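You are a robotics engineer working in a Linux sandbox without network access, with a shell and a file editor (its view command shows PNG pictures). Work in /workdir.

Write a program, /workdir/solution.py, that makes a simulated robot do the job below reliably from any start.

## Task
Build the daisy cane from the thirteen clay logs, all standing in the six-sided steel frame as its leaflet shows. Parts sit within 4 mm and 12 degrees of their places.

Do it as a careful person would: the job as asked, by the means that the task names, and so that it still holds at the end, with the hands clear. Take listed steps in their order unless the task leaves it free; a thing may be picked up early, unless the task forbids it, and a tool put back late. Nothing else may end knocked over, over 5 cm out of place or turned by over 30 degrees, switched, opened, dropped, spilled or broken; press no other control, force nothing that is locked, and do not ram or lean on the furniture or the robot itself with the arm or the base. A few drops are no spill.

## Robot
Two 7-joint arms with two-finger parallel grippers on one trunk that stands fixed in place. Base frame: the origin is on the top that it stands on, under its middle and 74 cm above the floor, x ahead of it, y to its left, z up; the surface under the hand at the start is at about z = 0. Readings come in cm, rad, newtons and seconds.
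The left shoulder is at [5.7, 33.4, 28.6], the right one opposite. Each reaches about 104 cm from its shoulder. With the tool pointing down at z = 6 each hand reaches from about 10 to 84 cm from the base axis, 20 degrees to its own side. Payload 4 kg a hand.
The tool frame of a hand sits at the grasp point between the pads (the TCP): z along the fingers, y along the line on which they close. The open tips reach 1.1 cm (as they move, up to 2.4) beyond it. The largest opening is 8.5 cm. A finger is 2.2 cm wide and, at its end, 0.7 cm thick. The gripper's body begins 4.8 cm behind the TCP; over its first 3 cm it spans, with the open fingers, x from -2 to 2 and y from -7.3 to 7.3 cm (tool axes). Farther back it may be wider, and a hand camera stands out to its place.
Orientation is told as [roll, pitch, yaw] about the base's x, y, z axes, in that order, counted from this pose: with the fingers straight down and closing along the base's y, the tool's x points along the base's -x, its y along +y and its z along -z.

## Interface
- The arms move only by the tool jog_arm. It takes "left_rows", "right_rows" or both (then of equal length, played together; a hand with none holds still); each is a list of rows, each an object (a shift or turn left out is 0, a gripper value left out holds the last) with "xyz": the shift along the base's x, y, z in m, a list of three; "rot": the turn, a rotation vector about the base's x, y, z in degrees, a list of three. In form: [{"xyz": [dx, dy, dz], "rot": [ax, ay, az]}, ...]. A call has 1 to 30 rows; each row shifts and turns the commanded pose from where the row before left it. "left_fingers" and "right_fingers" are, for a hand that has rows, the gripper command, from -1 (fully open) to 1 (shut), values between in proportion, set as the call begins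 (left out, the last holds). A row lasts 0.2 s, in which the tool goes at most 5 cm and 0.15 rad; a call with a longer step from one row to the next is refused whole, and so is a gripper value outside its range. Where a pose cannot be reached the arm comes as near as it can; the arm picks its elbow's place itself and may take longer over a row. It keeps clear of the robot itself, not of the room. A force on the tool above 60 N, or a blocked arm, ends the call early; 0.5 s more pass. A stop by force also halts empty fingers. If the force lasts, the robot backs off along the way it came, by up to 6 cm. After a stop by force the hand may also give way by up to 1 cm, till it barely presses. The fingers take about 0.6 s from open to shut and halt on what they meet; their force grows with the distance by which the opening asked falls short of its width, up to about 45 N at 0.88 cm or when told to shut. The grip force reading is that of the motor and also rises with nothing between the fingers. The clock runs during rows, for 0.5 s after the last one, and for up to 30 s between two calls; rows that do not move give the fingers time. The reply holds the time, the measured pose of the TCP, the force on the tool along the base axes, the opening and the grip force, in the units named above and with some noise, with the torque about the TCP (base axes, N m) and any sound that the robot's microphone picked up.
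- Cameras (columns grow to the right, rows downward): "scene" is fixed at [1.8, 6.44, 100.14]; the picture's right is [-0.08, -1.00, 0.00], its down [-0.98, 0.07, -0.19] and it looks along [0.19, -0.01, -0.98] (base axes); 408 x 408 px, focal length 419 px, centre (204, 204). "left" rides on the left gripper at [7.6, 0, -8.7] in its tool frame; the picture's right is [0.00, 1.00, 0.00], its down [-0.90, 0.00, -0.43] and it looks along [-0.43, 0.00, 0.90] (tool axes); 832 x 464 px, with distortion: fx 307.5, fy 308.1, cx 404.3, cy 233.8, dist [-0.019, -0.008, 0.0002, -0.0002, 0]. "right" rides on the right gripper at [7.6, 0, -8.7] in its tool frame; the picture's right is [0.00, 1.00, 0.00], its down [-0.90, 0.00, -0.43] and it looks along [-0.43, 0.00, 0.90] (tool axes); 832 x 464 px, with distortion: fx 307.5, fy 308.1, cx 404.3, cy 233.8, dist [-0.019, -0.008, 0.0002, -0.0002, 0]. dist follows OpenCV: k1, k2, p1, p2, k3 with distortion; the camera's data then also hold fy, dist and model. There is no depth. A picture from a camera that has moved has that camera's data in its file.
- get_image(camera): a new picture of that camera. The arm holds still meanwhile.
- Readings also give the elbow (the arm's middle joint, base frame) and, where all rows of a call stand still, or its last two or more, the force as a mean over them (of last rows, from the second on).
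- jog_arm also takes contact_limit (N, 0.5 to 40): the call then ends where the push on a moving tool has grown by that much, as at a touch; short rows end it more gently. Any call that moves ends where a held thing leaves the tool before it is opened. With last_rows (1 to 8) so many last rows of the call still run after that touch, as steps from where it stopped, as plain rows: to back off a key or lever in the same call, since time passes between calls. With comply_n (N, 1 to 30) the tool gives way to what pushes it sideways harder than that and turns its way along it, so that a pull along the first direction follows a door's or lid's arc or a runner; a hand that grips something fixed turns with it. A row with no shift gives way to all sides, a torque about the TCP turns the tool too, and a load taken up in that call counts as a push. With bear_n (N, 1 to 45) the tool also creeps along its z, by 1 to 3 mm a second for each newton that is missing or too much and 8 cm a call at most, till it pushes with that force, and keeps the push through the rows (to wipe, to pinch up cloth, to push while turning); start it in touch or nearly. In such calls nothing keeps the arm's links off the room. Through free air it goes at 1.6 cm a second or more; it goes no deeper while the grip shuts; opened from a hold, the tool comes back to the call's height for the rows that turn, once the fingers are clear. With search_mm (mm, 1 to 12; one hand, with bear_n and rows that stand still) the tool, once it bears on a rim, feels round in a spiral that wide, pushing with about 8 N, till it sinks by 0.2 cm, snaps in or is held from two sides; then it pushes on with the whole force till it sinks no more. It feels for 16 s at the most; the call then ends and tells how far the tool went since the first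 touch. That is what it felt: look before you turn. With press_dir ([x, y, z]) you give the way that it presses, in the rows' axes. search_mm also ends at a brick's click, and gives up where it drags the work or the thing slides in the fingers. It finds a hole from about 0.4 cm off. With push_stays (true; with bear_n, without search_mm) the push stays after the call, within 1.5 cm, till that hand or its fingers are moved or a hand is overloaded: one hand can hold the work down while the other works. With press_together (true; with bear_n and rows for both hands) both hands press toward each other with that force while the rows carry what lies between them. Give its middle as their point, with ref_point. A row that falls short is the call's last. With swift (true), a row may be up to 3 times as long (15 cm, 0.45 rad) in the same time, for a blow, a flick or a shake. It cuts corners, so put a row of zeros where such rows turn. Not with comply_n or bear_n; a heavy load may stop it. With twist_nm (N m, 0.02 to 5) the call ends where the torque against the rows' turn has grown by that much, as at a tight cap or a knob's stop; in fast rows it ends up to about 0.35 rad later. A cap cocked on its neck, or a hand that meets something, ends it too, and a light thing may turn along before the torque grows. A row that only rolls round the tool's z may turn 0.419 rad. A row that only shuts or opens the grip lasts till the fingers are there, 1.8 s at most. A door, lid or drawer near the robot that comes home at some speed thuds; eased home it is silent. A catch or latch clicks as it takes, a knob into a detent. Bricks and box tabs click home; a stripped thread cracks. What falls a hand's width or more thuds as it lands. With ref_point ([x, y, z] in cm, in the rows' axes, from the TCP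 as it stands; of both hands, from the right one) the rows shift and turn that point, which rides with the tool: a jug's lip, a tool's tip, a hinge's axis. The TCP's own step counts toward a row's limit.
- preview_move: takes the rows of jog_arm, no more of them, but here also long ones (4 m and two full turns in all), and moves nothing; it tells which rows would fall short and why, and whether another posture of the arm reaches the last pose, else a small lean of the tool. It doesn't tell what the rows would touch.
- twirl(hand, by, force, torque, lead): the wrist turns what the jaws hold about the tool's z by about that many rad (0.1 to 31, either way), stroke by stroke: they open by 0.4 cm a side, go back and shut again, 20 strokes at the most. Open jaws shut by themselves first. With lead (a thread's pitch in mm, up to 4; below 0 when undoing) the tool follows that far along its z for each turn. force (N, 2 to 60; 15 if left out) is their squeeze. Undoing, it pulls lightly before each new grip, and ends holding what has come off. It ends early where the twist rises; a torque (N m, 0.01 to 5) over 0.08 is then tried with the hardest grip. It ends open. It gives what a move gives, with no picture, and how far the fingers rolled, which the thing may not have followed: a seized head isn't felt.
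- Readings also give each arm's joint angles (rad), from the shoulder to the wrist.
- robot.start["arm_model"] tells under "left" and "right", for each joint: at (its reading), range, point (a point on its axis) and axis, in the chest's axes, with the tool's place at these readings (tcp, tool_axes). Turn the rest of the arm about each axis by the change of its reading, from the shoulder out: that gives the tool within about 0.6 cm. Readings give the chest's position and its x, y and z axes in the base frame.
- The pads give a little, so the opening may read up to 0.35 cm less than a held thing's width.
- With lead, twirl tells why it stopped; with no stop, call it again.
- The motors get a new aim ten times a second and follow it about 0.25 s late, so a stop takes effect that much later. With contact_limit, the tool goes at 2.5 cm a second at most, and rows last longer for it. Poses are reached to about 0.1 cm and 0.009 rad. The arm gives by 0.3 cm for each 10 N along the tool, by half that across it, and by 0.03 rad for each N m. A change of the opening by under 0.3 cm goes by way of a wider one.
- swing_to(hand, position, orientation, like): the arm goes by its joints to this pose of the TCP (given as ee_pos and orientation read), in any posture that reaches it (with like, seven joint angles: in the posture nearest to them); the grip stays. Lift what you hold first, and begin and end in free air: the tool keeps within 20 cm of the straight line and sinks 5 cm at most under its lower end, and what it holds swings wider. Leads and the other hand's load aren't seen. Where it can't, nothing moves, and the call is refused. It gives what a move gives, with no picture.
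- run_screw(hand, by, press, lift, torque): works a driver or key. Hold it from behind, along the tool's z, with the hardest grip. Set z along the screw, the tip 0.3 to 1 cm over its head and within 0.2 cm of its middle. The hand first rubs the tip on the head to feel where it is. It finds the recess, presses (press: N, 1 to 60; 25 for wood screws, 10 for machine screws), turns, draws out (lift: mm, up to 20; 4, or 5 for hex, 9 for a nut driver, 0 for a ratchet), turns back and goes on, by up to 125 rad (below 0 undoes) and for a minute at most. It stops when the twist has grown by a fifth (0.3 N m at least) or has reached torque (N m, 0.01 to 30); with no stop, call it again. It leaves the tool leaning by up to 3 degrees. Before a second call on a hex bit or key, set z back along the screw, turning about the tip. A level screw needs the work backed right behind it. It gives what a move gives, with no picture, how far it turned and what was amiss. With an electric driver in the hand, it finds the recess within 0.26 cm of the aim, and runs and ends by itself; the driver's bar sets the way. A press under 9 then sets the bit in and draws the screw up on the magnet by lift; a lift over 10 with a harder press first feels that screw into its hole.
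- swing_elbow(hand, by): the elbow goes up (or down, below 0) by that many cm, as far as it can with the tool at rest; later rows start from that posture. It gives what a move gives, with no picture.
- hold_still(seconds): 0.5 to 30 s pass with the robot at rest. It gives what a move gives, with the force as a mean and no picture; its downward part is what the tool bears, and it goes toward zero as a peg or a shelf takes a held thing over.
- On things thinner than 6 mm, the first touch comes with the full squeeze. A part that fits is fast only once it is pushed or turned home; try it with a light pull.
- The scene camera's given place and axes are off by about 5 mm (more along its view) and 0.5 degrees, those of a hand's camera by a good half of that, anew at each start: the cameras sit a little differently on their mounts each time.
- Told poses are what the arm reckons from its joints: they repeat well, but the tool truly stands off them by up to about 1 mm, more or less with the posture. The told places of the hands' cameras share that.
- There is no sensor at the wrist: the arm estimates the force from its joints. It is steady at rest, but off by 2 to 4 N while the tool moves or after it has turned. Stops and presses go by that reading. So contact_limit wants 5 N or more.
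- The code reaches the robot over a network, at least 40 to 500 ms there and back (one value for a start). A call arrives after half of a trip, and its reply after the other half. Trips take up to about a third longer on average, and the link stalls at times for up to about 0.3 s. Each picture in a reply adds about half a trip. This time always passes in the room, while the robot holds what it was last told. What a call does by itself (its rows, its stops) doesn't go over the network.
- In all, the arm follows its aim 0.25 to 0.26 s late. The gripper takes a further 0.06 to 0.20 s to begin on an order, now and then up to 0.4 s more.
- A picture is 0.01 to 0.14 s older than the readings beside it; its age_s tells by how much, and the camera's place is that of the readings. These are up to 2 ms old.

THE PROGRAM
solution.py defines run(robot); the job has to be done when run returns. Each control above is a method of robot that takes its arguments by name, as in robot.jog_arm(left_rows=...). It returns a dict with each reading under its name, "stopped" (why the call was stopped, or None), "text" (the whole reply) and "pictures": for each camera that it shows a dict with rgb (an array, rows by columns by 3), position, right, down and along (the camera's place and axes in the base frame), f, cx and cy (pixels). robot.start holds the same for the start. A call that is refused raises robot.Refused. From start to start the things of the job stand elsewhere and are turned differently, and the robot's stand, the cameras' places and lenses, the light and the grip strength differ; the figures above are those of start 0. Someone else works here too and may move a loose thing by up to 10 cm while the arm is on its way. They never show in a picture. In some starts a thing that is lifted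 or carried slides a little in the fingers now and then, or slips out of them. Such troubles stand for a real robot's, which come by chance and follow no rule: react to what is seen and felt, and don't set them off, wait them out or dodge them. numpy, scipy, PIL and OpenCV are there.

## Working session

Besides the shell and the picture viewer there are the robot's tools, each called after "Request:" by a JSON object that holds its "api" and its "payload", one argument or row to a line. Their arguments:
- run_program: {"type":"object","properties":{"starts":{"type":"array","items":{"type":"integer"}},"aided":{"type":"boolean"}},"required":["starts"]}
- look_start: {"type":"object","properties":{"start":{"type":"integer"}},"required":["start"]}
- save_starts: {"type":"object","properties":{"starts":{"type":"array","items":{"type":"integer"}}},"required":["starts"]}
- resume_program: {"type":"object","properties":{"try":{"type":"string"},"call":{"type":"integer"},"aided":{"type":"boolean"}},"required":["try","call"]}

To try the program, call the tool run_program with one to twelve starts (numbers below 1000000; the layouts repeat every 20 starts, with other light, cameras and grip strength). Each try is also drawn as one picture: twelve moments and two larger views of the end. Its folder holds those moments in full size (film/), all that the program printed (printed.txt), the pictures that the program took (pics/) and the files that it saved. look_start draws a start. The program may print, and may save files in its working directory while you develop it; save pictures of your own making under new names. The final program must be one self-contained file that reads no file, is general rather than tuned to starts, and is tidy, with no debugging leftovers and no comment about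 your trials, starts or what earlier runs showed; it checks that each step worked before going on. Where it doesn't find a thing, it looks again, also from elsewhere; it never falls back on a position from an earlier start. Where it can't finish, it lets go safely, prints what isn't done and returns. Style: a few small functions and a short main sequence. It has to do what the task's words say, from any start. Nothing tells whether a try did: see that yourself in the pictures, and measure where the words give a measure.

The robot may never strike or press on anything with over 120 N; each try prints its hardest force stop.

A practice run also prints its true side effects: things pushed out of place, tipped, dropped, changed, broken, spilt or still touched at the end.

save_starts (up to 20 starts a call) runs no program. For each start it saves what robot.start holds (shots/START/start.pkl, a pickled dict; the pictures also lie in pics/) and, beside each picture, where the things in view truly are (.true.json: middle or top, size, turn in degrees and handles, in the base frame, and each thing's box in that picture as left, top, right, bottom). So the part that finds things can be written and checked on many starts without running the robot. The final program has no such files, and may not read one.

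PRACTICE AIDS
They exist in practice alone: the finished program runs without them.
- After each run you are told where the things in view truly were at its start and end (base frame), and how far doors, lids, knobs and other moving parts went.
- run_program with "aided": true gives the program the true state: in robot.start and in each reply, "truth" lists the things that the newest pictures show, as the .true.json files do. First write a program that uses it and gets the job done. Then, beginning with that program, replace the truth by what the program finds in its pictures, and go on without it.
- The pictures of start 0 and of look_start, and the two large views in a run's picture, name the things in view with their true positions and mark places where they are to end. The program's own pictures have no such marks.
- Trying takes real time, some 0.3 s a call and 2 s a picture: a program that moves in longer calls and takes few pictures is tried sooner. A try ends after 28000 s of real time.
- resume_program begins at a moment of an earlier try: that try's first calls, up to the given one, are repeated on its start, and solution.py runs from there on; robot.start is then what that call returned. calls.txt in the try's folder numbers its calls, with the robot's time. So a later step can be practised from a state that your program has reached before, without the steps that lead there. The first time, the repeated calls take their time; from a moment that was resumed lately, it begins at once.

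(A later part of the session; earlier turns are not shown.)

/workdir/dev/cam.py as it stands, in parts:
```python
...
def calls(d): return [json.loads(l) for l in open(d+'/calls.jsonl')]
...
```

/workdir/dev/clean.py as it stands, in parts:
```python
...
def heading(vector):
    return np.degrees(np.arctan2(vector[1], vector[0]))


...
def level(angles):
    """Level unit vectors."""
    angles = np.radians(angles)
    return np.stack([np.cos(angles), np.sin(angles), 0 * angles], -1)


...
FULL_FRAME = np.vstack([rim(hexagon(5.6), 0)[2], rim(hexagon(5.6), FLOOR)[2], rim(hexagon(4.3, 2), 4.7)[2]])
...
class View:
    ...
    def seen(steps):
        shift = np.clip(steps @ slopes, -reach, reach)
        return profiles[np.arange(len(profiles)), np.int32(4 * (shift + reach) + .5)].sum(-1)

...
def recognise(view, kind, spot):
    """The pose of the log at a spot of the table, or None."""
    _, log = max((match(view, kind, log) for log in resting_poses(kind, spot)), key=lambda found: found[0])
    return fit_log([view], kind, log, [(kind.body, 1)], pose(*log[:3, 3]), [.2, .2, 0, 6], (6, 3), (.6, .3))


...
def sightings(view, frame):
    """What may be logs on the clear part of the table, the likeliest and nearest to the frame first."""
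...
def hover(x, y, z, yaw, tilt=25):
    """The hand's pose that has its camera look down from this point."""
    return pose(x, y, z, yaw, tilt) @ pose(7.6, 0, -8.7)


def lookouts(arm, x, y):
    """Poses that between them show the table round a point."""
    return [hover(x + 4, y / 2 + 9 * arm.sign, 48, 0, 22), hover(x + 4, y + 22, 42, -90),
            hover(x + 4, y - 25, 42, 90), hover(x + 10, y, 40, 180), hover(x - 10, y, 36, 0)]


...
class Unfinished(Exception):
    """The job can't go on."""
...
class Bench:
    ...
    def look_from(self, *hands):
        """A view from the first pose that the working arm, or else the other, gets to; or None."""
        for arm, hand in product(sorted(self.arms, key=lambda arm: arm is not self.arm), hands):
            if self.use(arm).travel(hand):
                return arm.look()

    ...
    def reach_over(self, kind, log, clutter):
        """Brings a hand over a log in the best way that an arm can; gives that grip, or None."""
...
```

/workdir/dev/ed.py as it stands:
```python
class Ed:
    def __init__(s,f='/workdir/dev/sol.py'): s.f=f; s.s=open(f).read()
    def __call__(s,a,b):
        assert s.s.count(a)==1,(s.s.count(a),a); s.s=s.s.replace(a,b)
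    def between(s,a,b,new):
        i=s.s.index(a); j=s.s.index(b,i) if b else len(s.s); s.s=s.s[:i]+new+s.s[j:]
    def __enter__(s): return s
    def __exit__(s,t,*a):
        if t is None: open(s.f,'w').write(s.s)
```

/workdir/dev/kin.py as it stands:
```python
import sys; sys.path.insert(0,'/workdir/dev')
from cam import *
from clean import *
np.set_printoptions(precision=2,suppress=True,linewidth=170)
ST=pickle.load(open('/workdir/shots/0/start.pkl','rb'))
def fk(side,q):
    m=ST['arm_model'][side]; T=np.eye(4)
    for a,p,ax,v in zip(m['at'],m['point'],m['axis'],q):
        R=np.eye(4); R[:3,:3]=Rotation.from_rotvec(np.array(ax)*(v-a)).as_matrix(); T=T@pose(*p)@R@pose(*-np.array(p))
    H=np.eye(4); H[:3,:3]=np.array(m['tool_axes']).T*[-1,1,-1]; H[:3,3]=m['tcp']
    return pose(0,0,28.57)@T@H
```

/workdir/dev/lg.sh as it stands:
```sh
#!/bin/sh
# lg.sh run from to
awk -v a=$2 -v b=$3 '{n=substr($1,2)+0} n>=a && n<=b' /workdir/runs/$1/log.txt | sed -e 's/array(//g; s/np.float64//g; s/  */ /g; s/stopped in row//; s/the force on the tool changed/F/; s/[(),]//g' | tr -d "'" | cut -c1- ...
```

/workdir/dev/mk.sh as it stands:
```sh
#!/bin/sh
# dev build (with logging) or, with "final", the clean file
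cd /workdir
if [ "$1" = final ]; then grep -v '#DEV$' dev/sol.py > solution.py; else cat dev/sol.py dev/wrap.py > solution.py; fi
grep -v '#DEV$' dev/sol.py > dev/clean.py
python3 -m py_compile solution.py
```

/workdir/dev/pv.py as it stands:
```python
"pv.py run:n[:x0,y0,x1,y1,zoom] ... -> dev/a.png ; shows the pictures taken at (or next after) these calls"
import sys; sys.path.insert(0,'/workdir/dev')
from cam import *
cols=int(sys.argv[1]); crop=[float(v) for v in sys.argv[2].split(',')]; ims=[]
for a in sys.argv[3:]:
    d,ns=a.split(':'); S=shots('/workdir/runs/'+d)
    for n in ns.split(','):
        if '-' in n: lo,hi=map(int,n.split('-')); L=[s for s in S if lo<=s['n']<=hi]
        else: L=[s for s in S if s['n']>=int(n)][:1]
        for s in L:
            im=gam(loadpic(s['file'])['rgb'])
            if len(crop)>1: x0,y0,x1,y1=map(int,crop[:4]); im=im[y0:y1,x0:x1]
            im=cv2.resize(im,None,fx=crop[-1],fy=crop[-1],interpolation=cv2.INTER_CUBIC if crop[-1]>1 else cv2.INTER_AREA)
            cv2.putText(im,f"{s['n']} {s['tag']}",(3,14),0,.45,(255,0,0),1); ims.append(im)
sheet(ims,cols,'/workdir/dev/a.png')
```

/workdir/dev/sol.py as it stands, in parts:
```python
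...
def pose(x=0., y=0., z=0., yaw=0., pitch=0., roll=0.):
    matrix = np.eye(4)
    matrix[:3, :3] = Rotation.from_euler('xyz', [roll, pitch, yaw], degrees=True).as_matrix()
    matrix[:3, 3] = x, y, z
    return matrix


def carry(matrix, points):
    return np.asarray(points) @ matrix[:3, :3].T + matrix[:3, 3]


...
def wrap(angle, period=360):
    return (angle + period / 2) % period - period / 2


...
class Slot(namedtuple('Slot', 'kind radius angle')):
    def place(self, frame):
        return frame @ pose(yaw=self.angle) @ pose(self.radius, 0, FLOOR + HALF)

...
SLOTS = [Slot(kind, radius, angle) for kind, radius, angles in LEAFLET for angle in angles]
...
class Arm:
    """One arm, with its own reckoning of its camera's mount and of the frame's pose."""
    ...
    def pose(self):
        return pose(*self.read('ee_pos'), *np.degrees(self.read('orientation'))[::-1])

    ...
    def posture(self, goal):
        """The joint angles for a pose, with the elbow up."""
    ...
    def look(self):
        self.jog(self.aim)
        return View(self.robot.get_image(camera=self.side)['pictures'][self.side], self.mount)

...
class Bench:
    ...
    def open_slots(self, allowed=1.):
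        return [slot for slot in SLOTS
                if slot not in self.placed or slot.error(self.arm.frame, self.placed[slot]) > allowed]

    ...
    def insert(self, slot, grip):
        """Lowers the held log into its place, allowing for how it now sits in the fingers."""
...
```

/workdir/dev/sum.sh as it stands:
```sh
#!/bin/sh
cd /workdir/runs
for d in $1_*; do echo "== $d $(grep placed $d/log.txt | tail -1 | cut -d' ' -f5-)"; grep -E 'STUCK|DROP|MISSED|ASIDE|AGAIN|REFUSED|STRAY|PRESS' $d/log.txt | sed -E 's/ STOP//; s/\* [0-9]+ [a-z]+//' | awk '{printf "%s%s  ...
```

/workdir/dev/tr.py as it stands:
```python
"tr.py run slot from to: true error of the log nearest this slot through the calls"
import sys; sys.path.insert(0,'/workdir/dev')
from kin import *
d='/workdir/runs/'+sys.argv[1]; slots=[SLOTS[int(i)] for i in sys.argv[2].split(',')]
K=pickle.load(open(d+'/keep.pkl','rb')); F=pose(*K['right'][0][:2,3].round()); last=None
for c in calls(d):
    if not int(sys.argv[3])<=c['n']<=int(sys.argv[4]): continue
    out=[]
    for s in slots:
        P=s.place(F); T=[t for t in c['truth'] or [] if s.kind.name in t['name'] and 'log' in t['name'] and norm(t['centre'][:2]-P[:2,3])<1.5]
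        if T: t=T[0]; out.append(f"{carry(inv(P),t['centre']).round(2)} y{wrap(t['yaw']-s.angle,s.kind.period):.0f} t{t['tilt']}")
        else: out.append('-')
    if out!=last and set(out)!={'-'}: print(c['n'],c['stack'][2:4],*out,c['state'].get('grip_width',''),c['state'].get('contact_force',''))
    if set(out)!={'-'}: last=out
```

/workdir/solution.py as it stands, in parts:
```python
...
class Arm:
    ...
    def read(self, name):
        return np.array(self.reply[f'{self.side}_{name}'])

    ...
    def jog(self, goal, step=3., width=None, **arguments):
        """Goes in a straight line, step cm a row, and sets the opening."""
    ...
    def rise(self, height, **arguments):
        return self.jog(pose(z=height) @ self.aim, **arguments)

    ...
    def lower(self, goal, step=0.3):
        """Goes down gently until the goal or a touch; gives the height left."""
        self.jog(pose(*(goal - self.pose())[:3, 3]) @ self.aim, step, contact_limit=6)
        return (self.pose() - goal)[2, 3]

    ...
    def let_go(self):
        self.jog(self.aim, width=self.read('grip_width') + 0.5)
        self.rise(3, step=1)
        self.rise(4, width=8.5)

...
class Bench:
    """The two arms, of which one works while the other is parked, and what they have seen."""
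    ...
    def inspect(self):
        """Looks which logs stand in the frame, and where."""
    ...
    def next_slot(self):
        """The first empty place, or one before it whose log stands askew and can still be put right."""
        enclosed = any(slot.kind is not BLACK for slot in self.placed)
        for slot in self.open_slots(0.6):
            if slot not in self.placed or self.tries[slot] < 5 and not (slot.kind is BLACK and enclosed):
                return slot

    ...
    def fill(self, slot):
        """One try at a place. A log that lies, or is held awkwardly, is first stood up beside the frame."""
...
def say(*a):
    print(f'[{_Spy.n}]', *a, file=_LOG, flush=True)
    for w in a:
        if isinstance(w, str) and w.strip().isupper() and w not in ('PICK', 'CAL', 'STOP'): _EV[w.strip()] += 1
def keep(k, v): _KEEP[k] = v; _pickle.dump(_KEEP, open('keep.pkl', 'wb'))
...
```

```bash
cd /workdir && dev/sum.sh 019; for s in 32 35 40; do echo "-- $s"; grep -E -B1 'AGAIN' runs/019_start$s/log.txt | grep -v '^--' | cut -c1-140; done; for s in 34 35; do grep -B6 ASIDE runs/019_start$s/log.txt | grep -E 'PICK|way|ASIDE'; done; tail -5 runs/019_start39/log.txt | cut -c1-200
```

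```text
== 019_start32 0.1/0.3 0.7/0.7 0.2/0.1 0.4/0.2 0.1/0.2 0.4/0.1 0.3/0.3 0.3/0.2 0.3/0.3 0.3/0.4 0.1/0.1 0.3/0.2 0.2/0.2
AGAIN[355] AGAIN[437] AGAIN[452] AGAIN[466] AGAIN[481] 
== 019_start33 0.1/0.1 0.1/0.1 0.1/0.1 0.6/0.3 0.4/0.4 0.2/0.1 0.3/0.3 0.1/0.2 0.3/0.3 0.3/0.3 0.3/0.3 0.1/0.0 0.3/0.3
REFUSED[206] REFUSED[206] REFUSED[206] ASIDE[220] MISSED[339] AGAIN[348] AGAIN[423] 
== 019_start34 0.1/0.1 0.4/0.5 0.5/0.1 0.2/0.2 0.2/0.1 0.4/0.5 0.1/0.1 0.3/0.1 0.2/0.2 0.5/0.5 0.3/0.2 0.3/0.3 0.4/0.4
ASIDE[347] AGAIN[496] 
== 019_start35 0.2/0.2 0.1/0.2 0.5/0.1 0.1/0.1 0.2/0.1 0.3/0.3 0.3/0.1 0.3/0.2 0.2/0.1 0.4/0.4 0.1/0.0 0.3/0.4 0.2/0.2
ASIDE[210] AGAIN[385] AGAIN[402] AGAIN[416] AGAIN[430] MISSED[522] 
== 019_start36 0.3/0.2 0.2/0.1 0.3/0.1 0.1/0.1 0.4/0.1 0.3/0.4 0.3/0.3 0.3/0.1 0.3/0.2 0.5/0.4 0.1/0.1 0.3/0.3 0.3/0.4
== 019_start37 0.2/0.2 0.5/0.3 0.2/0.1 0.2/0.2 0.2/0.3 0.7/0.4 0.3/0.2 0.3/0.3 0.2/0.1 0.2/0.0 0.4/0.3 0.3/0.2 0.2/0.4
== 019_start38 0.1/0.3 0.5/0.5 0.1/0.1 0.3/0.2 0.4/0.4 0.2/0.1 0.3/0.3 0.3/0.1 0.3/0.0 0.3/0.3 0.2/0.1 0.3/0.3 0.3/0.2
AGAIN[224] STUCK[449] 
== 019_start39 0.2/0.2 0.2/0.3 0.3/0.1 0.2/0.2 0.3/0.2 0.1/0.1 0.1/0.1 0.2/0.3 0.2/0.2 0.2/0.3 0.2/0.3 0.2/0.3 0.5/0.4
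STUCK[125] STUCK[133] 
== 019_start40 0.2/0.1 0.2/0.2 0.1/0.1 0.5/0.5 0.1/0.1 0.3/0.5 0.2/0.1 0.2/0.2 0.2/0.1 0.1/0.3 0.1/0.2 0.3/0.3 0.1/0.4
STUCK[72] AGAIN[433] AGAIN[450] 
== 019_start41 0.3/0.4 0.3/0.2 0.2/0.3 0.1/0.1 0.2/0.1 0.6/0.2 0.2/0.2 0.3/0.2 0.1/0.1 0.1/0.3 0.2/0.1 0.2/0.2 0.2/0.2
== 019_start42 0.1/0.3 0.5/0.3 0.2/0.1 0.2/0.2 0.3/0.1 0.3/0.2 0.2/0.3 0.3/0.1 0.4/0.3 0.3/0.3 0.2/0.0 0.1/0.0 0.4/0.3
== 019_start43 0.1/0.1 0.1/0.2 0.1/0.1 0.3/0.2 0.6/0.1 0.2/0.2 0.2/0.2 0.3/0.2 0.2/0.1 0.2/0.3 0.2/0.0 0.1/0.1 0.2/0.0
-- 32
[355]   placed 0.1/0.3 0.9/0.7 0.1/0.1 0.3/0.2 0.2/0.2 0.2/0.1 0.3/0.3 0.3/0.3 0.5/0.3 0.7/0.6
[355] * 9 pink AGAIN
[437]   placed 0.1/0.3 0.5/0.7 0.1/0.1 0.3/0.2 0.3/0.2 0.2/0.1 0.2/0.3 0.1/0.2 0.2/0.3 0.4/0.4 0.1/0.1 0.9/0.9
[437] * 11 pink AGAIN
[452]   placed 0.1/0.3 0.8/0.7 0.2/0.1 0.3/0.2 0.2/0.2 0.2/0.1 0.4/0.3 0.3/0.2 0.4/0.3 0.4/0.4 0.1/0.1 1.1/0.9
[452] * 11 pink AGAIN
[466]   placed 0.1/0.3 0.7/0.7 0.2/0.1 0.3/0.2 0.2/0.2 0.3/0.1 0.3/0.3 0.2/0.2 0.3/0.3 0.4/0.4 0.1/0.1 1.0/0.9
[466] * 11 pink AGAIN
[481]   placed 0.1/0.3 0.8/0.7 0.2/0.1 0.3/0.2 0.2/0.2 0.2/0.1 0.3/0.3 0.2/0.2 0.3/0.3 0.4/0.4 0.1/0.1 0.9/0.9
[481] * 11 pink AGAIN
-- 35
[385]   placed 0.2/0.2 0.2/0.2 0.4/0.1 0.2/0.1 0.1/0.1 0.3/0.3 0.2/0.3 0.5/0.4 0.2/0.1 1.0/1.0
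[385] * 9 pink AGAIN
[402]   placed 0.2/0.2 0.2/0.2 0.3/0.1 0.1/0.1 0.2/0.1 0.3/0.3 0.4/0.3 0.5/0.4 0.3/0.1 1.0/0.8
[402] * 9 pink AGAIN
[416]   placed 0.2/0.2 0.2/0.2 0.3/0.1 0.1/0.1 0.2/0.1 0.3/0.3 0.2/0.3 0.5/0.4 0.2/0.1 0.9/0.8
[416] * 9 pink AGAIN
[430]   placed 0.2/0.2 0.2/0.2 0.4/0.1 0.1/0.1 0.2/0.1 0.3/0.3 0.3/0.3 0.5/0.4 0.2/0.1 0.9/0.8
[430] * 9 pink AGAIN
-- 40
[433]   placed 0.2/0.1 0.2/0.2 0.1/0.1 0.5/0.5 0.1/0.1 0.3/0.6 0.2/0.1 0.3/0.2 0.2/0.1 0.3/0.3 0.6/0.5 0.7/0.6
[433] * 10 pink AGAIN
[450]   placed 0.0/0.1 0.3/0.2 0.1/0.1 0.4/0.5 0.1/0.1 0.5/0.6 0.1/0.1 0.2/0.2 0.1/0.1 0.2/0.3 0.6/0.5 0.5/0.6
[450] * 10 pink AGAIN
[337] PICK pink [ 26.9 -37.4   1.8] [-152    0    0]
[337]   way left 1 7.2 [-122  -30    0] 2.15
[347]   ASIDE [ 24.5 -29.7   1.8] -0.2 [-90 -30   0]
[200] PICK black [29.9 33.3  1.8] [144   0   0]
[200]   way left 1 6.1 [-156  -30    0] 1.45
[210]   ASIDE [24.5 24.7  1.8] 0.2 [120 -30   0]
[450]     fit insert 0.79 0.72 (array([-0.13,  0.06,  0.07]), 2, 0)
[450]     over 969.9 (array([ 0.07,  0.03, -3.27]), 'tilt', 0) w 1.81 13.5 est [ 0.01 -0.1  -3.2 ] [-1.3  0. ]
[453]     down 975.1 (array([-0.01, -0.06, -3.24]), 'tilt', 2) w 1.81 13.5
[462]   placed 0.2/0.2 0.2/0.3 0.3/0.1 0.2/0.2 0.3/0.2 0.1/0.1 0.1/0.1 0.2/0.3 0.2/0.2 0.2/0.3 0.2/0.3 0.2/0.3 0.5/0.4
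[466] cpu 25
```

View /workdir/runs/019_start39/film.png

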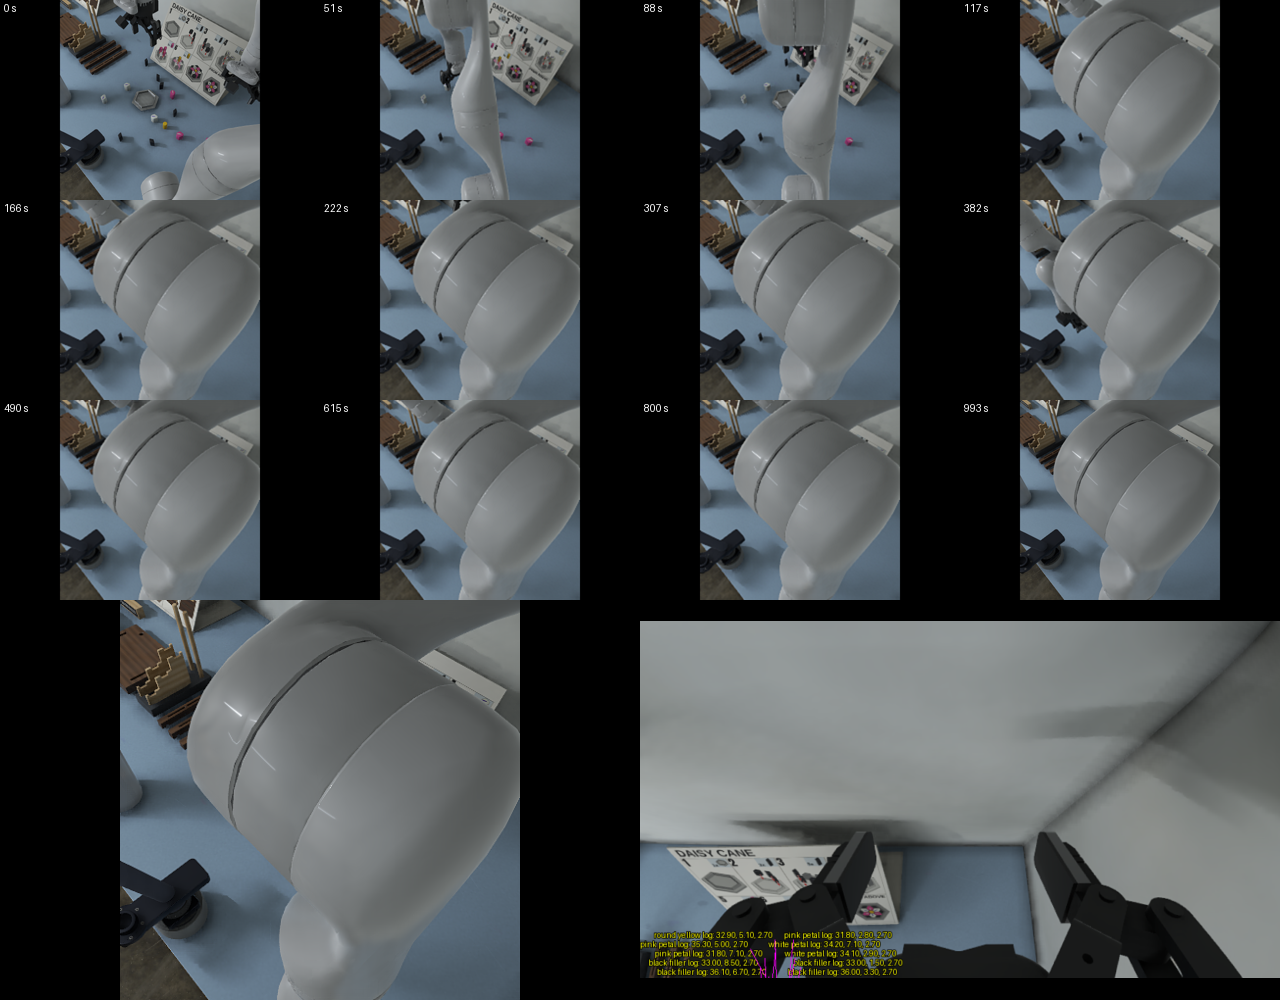

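```bash
cd /workdir && export PYTHONPATH=dev:$PYTHONPATH OMP_NUM_THREADS=1 && cat > dev/post.py <<'E'
import sys; sys.path.insert(0,'/workdir/dev')
from kin import *
class R: start=ST
for d in sorted(sum([glob.glob(f'/workdir/runs/{r}*') for r in sys.argv[1:]],[])):
    prev={}
    for c in calls(d):
        st=c['state']
        if not st: continue
        q=np.array(st['joint angles'])
        if c['call']=='swing_to':
            g=pose(*st['ee_pos'],*np.degrees(st['orientation'])[::-1]); want=Arm(R,c['side']).posture(g)
            if abs(q[2])>.6 or abs(q-want)[:4].max()>.6: print(d[14:],c['n'],c['stack'][2:4],'from',prev.get(c['side']),'got',q,'want',want,st['elbow'])
        prev[c['side']]=q
E
python3 dev/post.py 017 019 | sed 's/  */ /g' | cut -c1-260 | head -20; python3 - <<'E'
from kin import *
for d,a,b in (('019_start32',437,447),('019_start35',385,397)):
    for c in calls('/workdir/runs/'+d):
        if a<c['n']<b and c['state']:
            s=c['state']; t=min([t for t in c['truth'] if 'pink' in t['name']],key=lambda t:norm(np.array(t['centre'])-s['ee_pos']))
            print(c['n'],c['stack'][2],s['ee_pos'],s['contact_force'],s['grip_width'],bool(c['stopped']),t['centre'],t['yaw'],t['tilt'])
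E
```

```text
438 travel [26.95, -1.63, 11.94] [2.3, 2.4, 0.7] 8.51 False [27.0, -1.8, 2.7] -121.0 0
439 settle [27.0, -1.67, 8.36] [2.5, 1.9, 1.1] 0.0 False [27.0, -1.8, 2.7] -121.0 0
440 settle [26.98, -1.67, 8.47] [2.9, 2.1, 0.0] 0.0 False [27.0, -1.8, 2.7] -121.0 0
441 lower [26.92, -1.63, 6.88] [-1.8, -0.2, 1.8] 0.0 True [27.0, -1.8, 2.7] -121.0 0
442 straighten [26.72, -2.01, 6.88] [1.5, -0.4, 0.1] 0.0 False [27.0, -1.8, 2.7] -121.0 0
443 rise [26.81, -1.99, 10.88] [-0.4, 0.5, 1.1] 0.0 False [27.0, -1.8, 2.7] -121.0 0
444 let_go [26.73, -1.94, 10.89] [0.2, -1.0, -0.6] 0.59 False [27.0, -1.8, 2.7] -121.0 0
445 rise [26.76, -1.91, 13.88] [-1.1, 0.2, 1.4] 0.59 False [27.0, -1.8, 2.7] -121.0 0
446 rise [26.71, -1.94, 17.91] [0.8, -0.2, 0.1] 8.51 False [27.0, -1.8, 2.7] -121.0 0
386 travel [35.07, 9.85, 11.91] [-1.6, 1.3, -0.6] 8.52 False [35.0, 10.0, 2.7] 5.0 0
387 settle [35.0, 9.8, 8.37] [-1.5, 0.6, -0.8] 0.0 False [35.0, 10.0, 2.7] 5.0 0
388 settle [35.07, 9.88, 8.39] [-1.3, 0.8, -0.7] 0.0 False [35.0, 10.0, 2.7] 5.0 0
389 settle [35.07, 9.89, 8.4] [-1.3, 1.1, -0.8] 0.0 False [35.0, 10.0, 2.7] 5.0 0
390 settle [35.01, 9.8, 8.39] [-0.7, 1.1, -0.5] 0.0 False [35.0, 10.0, 2.7] 5.0 0
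391 lower [35.05, 9.79, 6.87] [-1.1, -0.7, 2.7] 0.0 True [35.0, 10.0, 2.7] 5.0 0
392 straighten [35.43, 9.9, 6.87] [-1.5, -1.2, -0.1] 0.0 False [35.1, 10.0, 2.7] 4.0 0
393 rise [35.43, 9.88, 10.9] [0.0, -0.6, -0.7] 0.0 False [35.1, 10.0, 2.7] 4.0 0
394 let_go [35.42, 9.89, 10.89] [-0.3, 0.0, -0.9] 0.6 False [35.1, 10.0, 2.7] 4.0 0
395 rise [35.41, 9.83, 13.84] [-1.7, -0.7, -0.8] 0.6 False [35.1, 10.0, 2.7] 4.0 0
396 rise [35.39, 9.93, 17.87] [-1.1, -1.2, -0.4] 8.52 False [35.1, 10.0, 2.7] 4.0 0
```

```bash
cd /workdir && export PYTHONPATH=dev:$PYTHONPATH OMP_NUM_THREADS=1 && python3 - <<'E'
from ed import Ed
with Ed() as e:
    e("""            if arm.lower(pose(z=-0.25) @ hand, 0.1) < 0.5:
                arm.jog(place @ inv(log) @ arm.aim)
        arm.rise(4)
""","""            arm.lower(pose(z=-0.1) @ hand)
            arm.rise(-0.15)
            arm.jog(place @ inv(log) @ arm.aim, step=0.1)
        arm.rise(1)
""")
from kin import *
for d in sorted(glob.glob('/workdir/runs/01[79]*')):
    p=json.load(open(glob.glob(d+'/pics/000_scene.json')[0])) if glob.glob(d+'/pics/000_scene.json') else None
    if p:
        E=np.array([c['state']['elbow'] for c in calls(d) if c['state']])
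        print(d[-2:],np.round(p['position']),norm(E-p['position'],axis=1).min().round(),end=' | ')
E
dev/mk.sh; cat > dev/x2.py <<'E'

def _resume(robot):
    b = Bench(robot); K = _pickle.loads(bytes.fromhex('KEEP'))
    for a in b.arms: a.frame, a.mount = K[a.side]; keep(a.side, K[a.side])
    b.arm = min(b.arms, key=lambda a: a.aim[2, 3])
    if b.arm.read('grip_width') < 8: b.arm.let_go()
    b.inspect()
    try:
        for i in range(COUNT):
            if slot := b.next_slot(): b.fill(slot); b.inspect()
    except Unfinished as e: print(e)
_run = _resume
E
cat > dev/res.sh <<'E'
#!/bin/sh
# res.sh RUN count: dev build that goes on from a moment of that run
cd /workdir; dev/mk.sh
sed "s/'KEEP'/'$(xxd -p runs/$1/keep.pkl | tr -d '\n')'/; s/COUNT/$2/" dev/x2.py >> solution.py
E
chmod +x dev/res.sh; which xxd || sed -i 's/xxd -p runs\/$1\/keep.pkl | tr -d .\\n./od -An -v -tx1 runs\/$1\/keep.pkl | tr -d " \\n"/' dev/res.sh; dev/res.sh 019_start32 2; tail -14 solution.py | cut -c1-150
```

```text
20 [  2. 110.  75.] 76.0 | 21 [-18.  40.  84.] 28.0 | 22 [ 1. 22. 94.] 27.0 | 23 [-15.  43.  81.] 26.0 | 24 [-10.  28. 127.] 59.0 | 25 [ -6.  -6. 104.] 43.0 | 26 [-29.  43.  73.] 36.0 | 27 [ 10. -40.  80.] 12.0 | 28 [ 4.  4. 99.] 35.0 | 29 [-6. 35. 87.] 20.0 | 30 [-14.  37.  80.] 22.0 | 31 [-9. 31. 82.] 19.0 | 32 [  0.  10. 102.] 39.0 | 33 [-29. -36.  81.] 37.0 | 34 [-0. 32. 77.] 9.0 | 35 [-10. -36.  67.] 17.0 | 36 [-19.  41.  64.] 27.0 | 37 [ -7. -41.  81.] 17.0 | 38 [-10.   1.  80.] 29.0 | 39 [ -2. -40.  83.] 16.0 | 40 [-11.  18. 104.] 41.0 | 41 [ -9.   9. 101.] 39.0 | 42 [12. 80. 63.] 47.0 | 43 [-0. 47. 86.] 21.0 | def run(robot):
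    _run(_Spy(robot)); say('cpu', round(_time.process_time())); print(dict(_EV))

def _resume(robot):
    b = Bench(robot); K = _pickle.loads(bytes.fromhex('80049502030000000000007d94288c057269676874948c166e756d70792e5f636f72652e6d756c74696172726179948
    for a in b.arms: a.frame, a.mount = K[a.side]; keep(a.side, K[a.side])
    b.arm = min(b.arms, key=lambda a: a.aim[2, 3])
    if b.arm.read('grip_width') < 8: b.arm.let_go()
    b.inspect()
    try:
        for i in range(2):
            if slot := b.next_slot(): b.fill(slot); b.inspect()
    except Unfinished as e: print(e)
_run = _resumewhich: no xxd in (/usr/local/sbin:/usr/local/bin:/usr/sbin:/usr/bin:/sbin:/bin)
```

Request:
{"api": "resume_program", "payload": {
  "try": "019_start32",
  "call": 436,
  "aided": true
}}

```text
start 32: the program ran to its end; ended at 1168 s after 58 calls; force stops 0; side effects: none; picture: runs/020_start32/film.png
truly, at the start (base frame, cm): black filler log middle [12.2, 5.0, 1.8], turned 173.0 degrees; black filler log middle [40.4, 12.2, 1.8], turned 1.0 degrees; black filler log middle [10.8, -19.3, 1.8], turned 13.0 degrees; black filler log middle [16.4, 8.2, 1.8], turned 6.0 degrees; black filler log middle [30.7, -10.7, 1.8], turned 67.0 degrees; black filler log middle [35.0, 14.7, 1.8], turned 34.0 degrees; white petal log middle [16.6, 15.2, 1.8], turned 154.0 degrees; pink petal log middle [37.8, 1.3, 1.8], turned -58.0 degrees; white petal log middle [28.4, 23.4, 1.8], turned 81.0 degrees; pink petal log middle [16.7, -26.3, 1.8], turned 99.0 degrees; white petal log middle [18.9, -12.6, 1.8], turned -161.0 degrees; pink petal log middle [43.4, -19.8, 1.8], turned 165.0 degrees; round yellow log middle [32.8, -32.3, 1.8], turned 170.0 degrees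; cane leaflet middle [57.3, 4.5, 13.3], turned -89.0 degrees; steel cane frame middle [28.0, 0.0, 1.1], turned -90.0 degrees
truly, at the end (base frame, cm): black filler log middle [25.0, -1.8, 2.7], turned 30.0 degrees; black filler log middle [25.0, 1.8, 2.7], turned -30.0 degrees; black filler log middle [28.0, 3.5, 2.7], turned 91.0 degrees; black filler log middle [31.0, -1.5, 2.7], turned -29.0 degrees; black filler log middle [31.0, 1.7, 2.7], turned -150.0 degrees; black filler log middle [28.0, -3.5, 2.7], turned 90.0 degrees; white petal log middle [29.2, -2.0, 2.7], turned -60.0 degrees; pink petal log middle [30.3, 0.1, 2.7], turned 1.0 degrees; white petal log middle [25.6, 0.1, 2.7], turned -178.0 degrees; pink petal log middle [26.8, -2.1, 2.7], turned -120.0 degrees; white petal log middle [29.2, 2.2, 2.7], turned 60.0 degrees; pink petal log middle [26.8, 2.1, 2.7], turned 119.0 degrees; round yellow log middle [27.9, -0.1, 2.7], turned 167.0 degrees; steel cane frame middle [28.0, 0.0, 1.1], turned -90.0 degrees; cane leaflet middle [57.3, 4.5, 13.3], turned -89.0 degrees; slotted rail middle [30.5, 30.5, 1.0], turned 0.0 degrees
{'AGAIN': 1}
```

```bash
cd /workdir && dev/lg.sh 020_start32 0 100 | grep -E 'placed|\*|STOP'
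```

```text
[6] placed 0.1/0.3 0.6/0.7 0.1/0.1 0.3/0.2 0.3/0.2 0.2/0.1 0.2/0.3 0.1/0.2 0.2/0.3 0.4/0.4 0.2/0.1 0.9/0.9
[6] * 11 pink AGAIN
[24] placed 0.1/0.3 0.8/0.7 0.2/0.1 0.2/0.2 0.1/0.2 0.2/0.1 0.4/0.3 0.4/0.2 0.4/0.3 0.4/0.4 0.2/0.1 0.3/0.2
[24] * 12 yellow 
[58] placed 0.7/0.3 0.8/0.7 0.2/0.1 0.4/0.2 0.1/0.2 0.4/0.1 0.4/0.3 0.4/0.2 0.4/0.3 0.4/0.4 0.1/0.1 0.2/0.0 0.2/0.4
```

```bash
cd /workdir && export PYTHONPATH=dev:$PYTHONPATH OMP_NUM_THREADS=1 && cat > dev/slots.py <<'E'
import sys; sys.path.insert(0,'/workdir/dev')
from kin import *
R={}
for d in sorted(sum([glob.glob(f'/workdir/runs/{r}*') for r in sys.argv[1:]],[])):
    K=pickle.load(open(d+'/keep.pkl','rb')); F=pose(*K['right'][0][:2,3].round()); st={}
    for c in calls(d):
        if c['call']=='get_image' and c['tag']==['inspect']:
            T={}
            for s in SLOTS:
                P=s.place(F); L=[t for t in c['truth'] if s.kind.name in t['name'] and 'log' in t['name'] and norm(t['centre']-P[:3,3])<1.2]
                if L: T[s]=[*carry(inv(P),L[0]['centre'])[:2],wrap(L[0]['yaw']-s.angle,s.kind.period)]
            st[len(T)]=T
    for n in (6,9,13):
        for s,e in st.get(n,{}).items(): R.setdefault((SLOTS.index(s),n),[]).append(e)
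for i,s in enumerate(SLOTS):
    print(s.kind.name,s.angle,*[f"| {n}: {np.mean(R[i,n],0)} max {norm(np.array(R[i,n])[:,:2],axis=1).max():.2f}" for n in (6,9,13) if (i,n) in R])
E
python3 dev/slots.py 017 019; python3 dev/tr.py 019_start32 1,7 70 330 | cut -c1-110
```

```text
black 30 | 6: [-0.02  0.03 -0.04] max 0.15 | 9: [-0.05 -0.02  0.71] max 0.19 | 13: [-0.05 -0.03  0.75] max 0.19
black -30 | 6: [-0.03 -0.01 -0.46] max 0.11 | 9: [-0.04 -0.01 -0.33] max 0.11 | 13: [-0.07  0.02 -0.33] max 0.29
black -90 | 6: [-0.04  0.   -0.21] max 0.16 | 9: [-0.04 -0.01  0.17] max 0.16 | 13: [-0.03 -0.    0.5 ] max 0.16
black -150 | 6: [-0.02 -0.   -0.5 ] max 0.18 | 9: [-0.03 -0.   -0.46] max 0.18 | 13: [-0.05  0.02 -0.5 ] max 0.19
black 150 | 6: [-0.    0.   -0.17] max 0.18 | 9: [-0.01 -0.01  0.04] max 0.18 | 13: [-0.01 -0.01  0.04] max 0.18
black 90 | 6: [-0.03  0.   -0.21] max 0.18 | 9: [-0.05  0.03 -0.67] max 0.21 | 13: [-0.06  0.03 -0.67] max 0.18
white 60 | 9: [-0.01 -0.01  1.5 ] max 0.14 | 13: [-0.    0.    1.25] max 0.20
white -60 | 9: [0. 0. 1.] max 0.15 | 13: [ 0.01 -0.    0.79] max 0.15
white 180 | 9: [-0.01 -0.05  1.62] max 0.15 | 13: [ 0.   -0.04  1.38] max 0.20
pink 0 | 13: [-0.09 -0.01  0.88] max 0.21
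pink 120 | 13: [-0.03 -0.02  1.12] max 0.21
pink -120 | 13: [-0.01  0.02  0.92] max 0.15
yellow 0 | 13: [-0.03 -0.02 -0.5 ] max 0.14
92 ['travel', 'insert'] [-0.91  0.02  7.1 ] y1 t1 - 1.48 [1.3, -0.3, -0.8]
93 ['insert', 'fill'] [-0.83  0.07  4.6 ] y1 t1 - 1.48 [0.9, 0.1, -0.9]
94 ['look', 'insert'] [-0.83  0.07  4.5 ] y1 t1 - 1.48 [0.7, -0.1, -0.5]
96 ['settle', 'insert'] [-0.95 -0.11  4.7 ] y1 t1 - 1.48 [1.1, -0.4, -1.0]
97 ['lower', 'insert'] [-0.06 -0.06  0.  ] y1 t1 - 1.48 [-2.1, 2.1, 1.8]
98 ['let_go', 'insert'] [-0.06 -0.06  0.  ] y0 t0 - 1.96 [-0.4, 1.2, 0.5]
283 ['travel', 'insert'] [-0.06 -0.06  0.  ] y0 t0 [0.02 0.21 7.  ] y0 t3 2.77 [-4.3, -3.0, 3.6]
284 ['insert', 'fill'] [-0.06 -0.06  0.  ] y0 t0 [0.02 0.21 4.5 ] y0 t3 2.77 [-4.7, -4.3, 4.4]
287 ['settle', 'insert'] [-0.06 -0.06  0.  ] y0 t0 [0.06 0.08 4.6 ] y0 t4 2.77 [-5.2, -3.5, 3.8]
288 ['lower', 'insert'] [ 0.03 -0.01  0.  ] y0 t1 [0.06 0.08 0.2 ] y0 t4 2.77 [0.4, -0.9, 0.6]
289 ['let_go', 'insert'] [-0.06 -0.06  0.  ] y0 t0 [-0.08  0.04  0.  ] y0 t0 3.25 [0.2, -0.8, 0.7]
```

```bash
cd /workdir && export PYTHONPATH=dev:$PYTHONPATH OMP_NUM_THREADS=1 && python3 dev/tr.py 019_start32 1,9 330 380 | cut -c1-120 | tail -5; python3 - <<'E'
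from kin import *
# slides in the fingers: change of the log in the hand between grip and the last moment before lowering
for d in sorted(glob.glob('/workdir/runs/01[2379]_*')):
    C=calls(d); out=[]; ref=None
    for c in C:
        s=c['state']
        if not s or not c['truth']: continue
        H=pose(*s['ee_pos'],*np.degrees(s['orientation'])[::-1])
        L=[t for t in c['truth'] if 'log' in t['name']]
        if not L: continue
        t=min(L,key=lambda t:norm(t['centre']-carry(H,[0,0,-3]))); p=carry(inv(H),t['centre'])
        if c['stack'][2:3]==['pinch']: ref=p; t0=c['t']; big=0
        elif ref is not None:
            if c['stack'][2] in('lower','let_go'): ref=None
            elif norm(p-ref)>.28: out.append(f"{c['n']}:{t['name'][0]}+{c['t']-t0:.0f}s{(p-ref).round(1)}t{t['tilt']}"); ref=p
    if out: print(d[14:],*out)
E
```

```text
342 ['insert', 'fill'] [-0.06 -0.06  0.  ] y0 t0 [0.09 0.1  4.5 ] y1 t1 2.16 [0.3, 3.2, -1.6]
345 ['settle', 'insert'] [-0.06 -0.06  0.  ] y0 t0 [-0.01  0.    4.6 ] y0 t1 2.16 [0.7, 2.8, -0.7]
346 ['lower', 'insert'] [-0.06 -0.06  0.  ] y0 t0 [-0.01  0.    1.1 ] y0 t1 2.16 [0.2, -1.2, 0.3]
347 ['let_go', 'insert'] [-0.21  0.2   0.  ] y2 t0 [-0.21  0.1   0.  ] y2 t0 2.63 [0.4, -1.5, 1.2]
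359 ['straighten', 'fill'] [-0.21  0.2   0.  ] y1 t0 [-0.11  0.1   0.  ] y1 t0 0.0 [0.4, 0.5, -1.4]
013_start10 249:w+2s[-5.5 -2.6 -8.3]t90
013_start13 157:b+13s[-0.3 -0.1 -0.1]t2
013_start19 169:b+6s[ 0.3  0.1 -0.1]t3 333:w+12s[-0.   0.3  0. ]t4
013_start6 57:b+2s[-0.3 -0.  -0.2]t3 89:b+11s[ 0.2  0.2 -0.1]t1 151:b+2s[-0.1 -0.  -0.6]t14
017_start22 215:b+13s[-0.3  0.1 -0.1]t2
017_start28 262:w+2s[ 0.1 -0.  -0.5]t10
019_start36 277:w+2s[ 0.1  0.  -0.8]t8
019_start39 226:b+11s[-0.1 -0.2 -0.2]t6
019_start41 319:w+13s[-0.2  0.2 -0. ]t4
019_start43 316:w+2s[ 0.2 -0.1 -0.5]t12
```

```bash
cd /workdir && export PYTHONPATH=dev:$PYTHONPATH OMP_NUM_THREADS=1 && python3 - <<'E'
from ed import Ed
with Ed() as e:
    e("self.open_slots(0.6):","self.open_slots(0.5 if enclosed else 0.7):")
E
dev/lg.sh 019_start39 218 232 | grep -v fit; dev/lg.sh 019_start36 276 290 | grep -v 'fit p'; dev/lg.sh 019_start39 120 142 | grep -E 'over|STOP|down'; dev/lg.sh 019_start40 66 80 | grep -E 'over|STOP|down'; grep -l "left the tool" runs/00*/log.txt runs/01[01]*/log.txt runs/00*/printed.txt runs/01[01]*/printed.txt runs/00*/calls.* runs/01[01]*/calls.* 2>/dev/null
```

```text
[218] PICK black [48.2 21.1 1.8] [125 0 0]
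[218] way left 0 -0.1 [65 0 0] 1.45
[224] grip 508.9 [ 0.12 0.1  -2.76] tilt 0 w 1.48 12.6
[225] lift 510.4 [ 0.02 0.08 -2.98] tilt 6 w 1.48 13.1
[229] over 521.7 [ 0.03 -0.05 -3.01] tilt 6 w 1.48 13.1 est [ 0.02 0.06 -3.06] [4.9 0. ]
[276] grip 706.2 [ 0.02 -0.  -2.9 ] tilt 0 w 2.75 11.3
[277] lift 708.0 [ 0.08 0.  -3.66] tilt 8 w 2.75 12.4
[281] fit insert 0.6 0.8 [0.13 0.06 0.04] -1 8
[281] over 719.1 [ 0.1  0.07 -3.68] tilt 8 w 2.75 12.3 est [-0.04 0.08 -3.64] [-6.9 -0.3]
[283] STOP jog_arm [lower insert fill]  16 right hand: the force on the tool change None [34.05 -7.48 6.42]
[283] short [-0.01 0.09 0.11]
[283] down 724.9 [ 0.18 0.12 -3.73] tilt 2 w 2.75 12.2
[120] over 308.8 [-0.18 -0.  -2.83] tilt 3 w 1.44 12.7 est [-0.07 0.01 -3.09] [-0.8 0.1]
[125] STOP jog_arm [lower insert fill]  15 left hand: F None [32.98 1.57 6.48]
[131] over 320.9 [-0.22 -0.04 -2.74] tilt 1 w 1.44 13.1 est [-0.08 0.01 -3.06] [-1. 0.1]
[133] STOP jog_arm [lower insert fill]  16 left hand: F None [32.89 1.55 6.48]
[139] over 330.3 [-0.21 -0.01 -2.74] tilt 1 w 1.44 13.1 est [-0.08 0.06 -3.08] [-0.9 0.1]
[67] over 216.1 [ 0.03 0.  -2.73] tilt 0 w 1.44 14.7 est [ 0.05 0.12 -2.78] [0.2 0. ]
[72] STOP jog_arm [lower insert fill]  12 right hand: the force on the tool change None [35.75 6.77 6.87]
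[78] over 228.7 [ 0.02 0.01 -2.67] tilt 0 w 1.44 14.8 est [ 0.03 0.12 -2.81] [ 0.2 -0. ]
runs/008_start4/log.txt
runs/008_start7/log.txt
runs/011_start16/log.txt
runs/011_start17/log.txt
runs/005_start3/printed.txt
runs/005_start5/printed.txt
runs/011_start16/calls.jsonl
runs/011_start17/calls.jsonl
```

```bash
cd /workdir && for f in runs/008_start4/log.txt runs/008_start7/log.txt runs/011_start16/log.txt runs/011_start17/log.txt runs/005_start3/printed.txt runs/005_start5/printed.txt; do echo "-- $f"; grep -B1 -m2 "left the tool" $f | sed 's/array(//g; s/  */ /g' | cut -c1-170; done; python3 dev/pv.py 3 300,200,510,400,2.2 019_start39:120 017_start28:188 019_start40:67
```

```text
-- runs/008_start4/log.txt
 go [33. 0. 9.6] err [ 0.18 -0.08 -2.03] [-0.002 -0. 0.016] [0.2 0. 1.4] 163.6
STOP stopped in row 3 (right hand): the held thing left the tool; the commanded pose is now the measured one None d in row 3 (right hand): the held thing left the tool; t
--
 go [33. 0. 9.7] err [-0.15 -0.2 -2.26] [ 0.002 -0.002 -0.002] [-0.4 0.4 2.6] 181.2
STOP stopped in row 3 (right hand): the held thing left the tool; the commanded pose is now the measured one None d in row 3 (right hand): the held thing left the tool; t
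-- runs/008_start7/log.txt
 go [33. 0. 9.6] err [ 0.12 -0.41 -2.07] [0.003 0. 0.01 ] [-0.4 -1.7 -0.6] 160.6
STOP stopped in row 3 (right hand): the held thing left the tool; the commanded pose is now the measured one None d in row 3 (right hand): the held thing left the tool; t
--
 go [33. 0. 9.7] err [ 0.06 -0.33 -2.2 ] [0.004 0. 0.012] [-1.5 -0.6 -2. ] 168.6
STOP stopped in row 3 (right hand): the held thing left the tool; the commanded pose is now the measured one None d in row 3 (right hand): the held thing left the tool; t
-- runs/011_start16/log.txt
[408] lift 917.9 rel [ 0.94 -1.13 -9.81] 135 tilt 29 w 1.5 0.1
[409] STOP swing_to ['swing'] stopped (left hand): the held thing left the tool; the commanded pose is now the measured one None [38.89, -14.95, 12.95]
-- runs/011_start17/log.txt
[412] lift 815.9 rel [ 0.1 0.07 -3.59] 150 tilt 0 w 2.16 19.5
[413] STOP swing_to ['swing'] stopped (left hand): the held thing left the tool; the commanded pose is now the measured one None [25.08, -6.93, 13.12]
-- runs/005_start3/printed.txt
 grip 367.8 [41.9, 5.1, 1.9] -88.0 tilt 12 rel [-0.35 -0.14 -3.84] w 1.6 17.6
STOP 369.0 stopped in row 3 (left hand): the held thing left the tool; the commanded pose is now the measured one {}
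-- runs/005_start5/printed.txt
 grip 326.4 [27.3, -15.4, 1.8] -41.0 tilt 0 rel [ -2.06 -15.29 -3.81] w 2.75 31.9
STOP 334.3 stopped in row 2 (left hand): the held thing left the tool; the commanded pose is now the measured one {'heard': 'thud'}
```

View /workdir/dev/a.png

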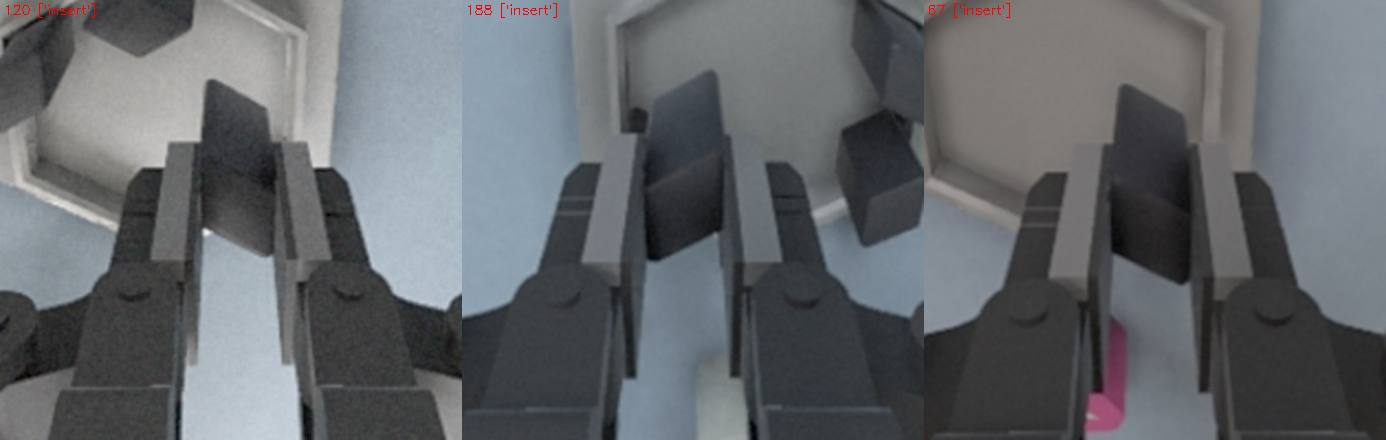

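```bash
cd /workdir && export PYTHONPATH=dev:$PYTHONPATH OMP_NUM_THREADS=1 && python3 - <<'E'
from ed import Ed
with Ed() as e:
    e("pose(-.9, 0, 4.5)","pose(-1.5, 0, 4.5)")
    e('''def recognise(view, kind, spot):
    """The pose of the log at a spot of the table, or None."""''','''def recognise(view, kind, spot, least):
    """The pose of the log at a spot of the table, if at least this share of its outline is seen."""''')
    e("(6, 3), (.6, .3))","(6, 3), (least, .3))")
    e.between("    def find(self, kind):","    def reach_over(",'''    def examine(self, kind, spot, least):
        """Looks closely at a spot; gives the pose of the log there and points on what is near it, or None."""
        frame = self.arm.frame
        inward = heading(frame[:3, 3] - spot)
        view = self.look_from(*(hover(*(spot + short * level(inward))[:2], 24, inward) for short in (0, 4, 8)))
        close = sorted(sightings(view, frame), key=lambda seen: norm(seen.spot - spot)) if view else []
        self.around += close
        for target in [seen.spot for seen in close if seen.kind is kind and norm(seen.spot - spot) < 4]:
            log = recognise(view, kind, target, least)
            if log is not None:
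                return log, [carry(frame, FULL_FRAME)] + [s.outline for s in close if norm(s.spot - target) > 2.2]

    def find(self, kind):
        """Searches the table for a log: first for one that is plainly seen, then for a partly hidden one."""
        for least, lookout in product((0.6, 0.3), lookouts(self.arm, *self.arm.frame[:2, 3])):
            survey = self.look_from(lookout)
            self.around = sightings(survey, self.arm.frame) if survey else []
            for spot in [seen.spot for seen in self.around if seen.kind is kind][:4]:
                if found := self.examine(kind, spot, least):
                    return found
        raise Unfinished(f'no {kind.name} log was found')

''')
E
cat > dev/hook.py <<'E'

_pick = Bench.pick; _rng = None; _dropped = Counter()
def _hook_pick(self, kind, log, clutter):
    "drops logs on the table on purpose"
    global _rng
    _rng = _rng or np.random.default_rng(int(abs(self.arm.frame[0, 3]) * 1e4))
    grip = _pick(self, kind, log, clutter)
    slot, n = max(self.tries.items(), key=lambda s: SLOTS.index(s[0]))
    if grip and not grip.regrips and n == 1 and _rng.random() < .4:
        arm = self.arm; say('FORCED')
        arm.jog(pose(z=-_rng.uniform(0, 4)) @ arm.aim @ pose(pitch=_rng.choice([-1, 1]) * _rng.uniform(10, 25), roll=_rng.uniform(-15, 15))); arm.jog(arm.aim, width=8.5); arm.jog(pose(z=8) @ grip.hand)
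        return None
    return grip
Bench.pick = _hook_pick
E
dev/mk.sh; cat dev/hook.py >> solution.py; python3 -m py_compile solution.py; python3 -m pyflakes dev/clean.py 2>&1 | head
```

```text
python3.13: No module named pyflakes
```

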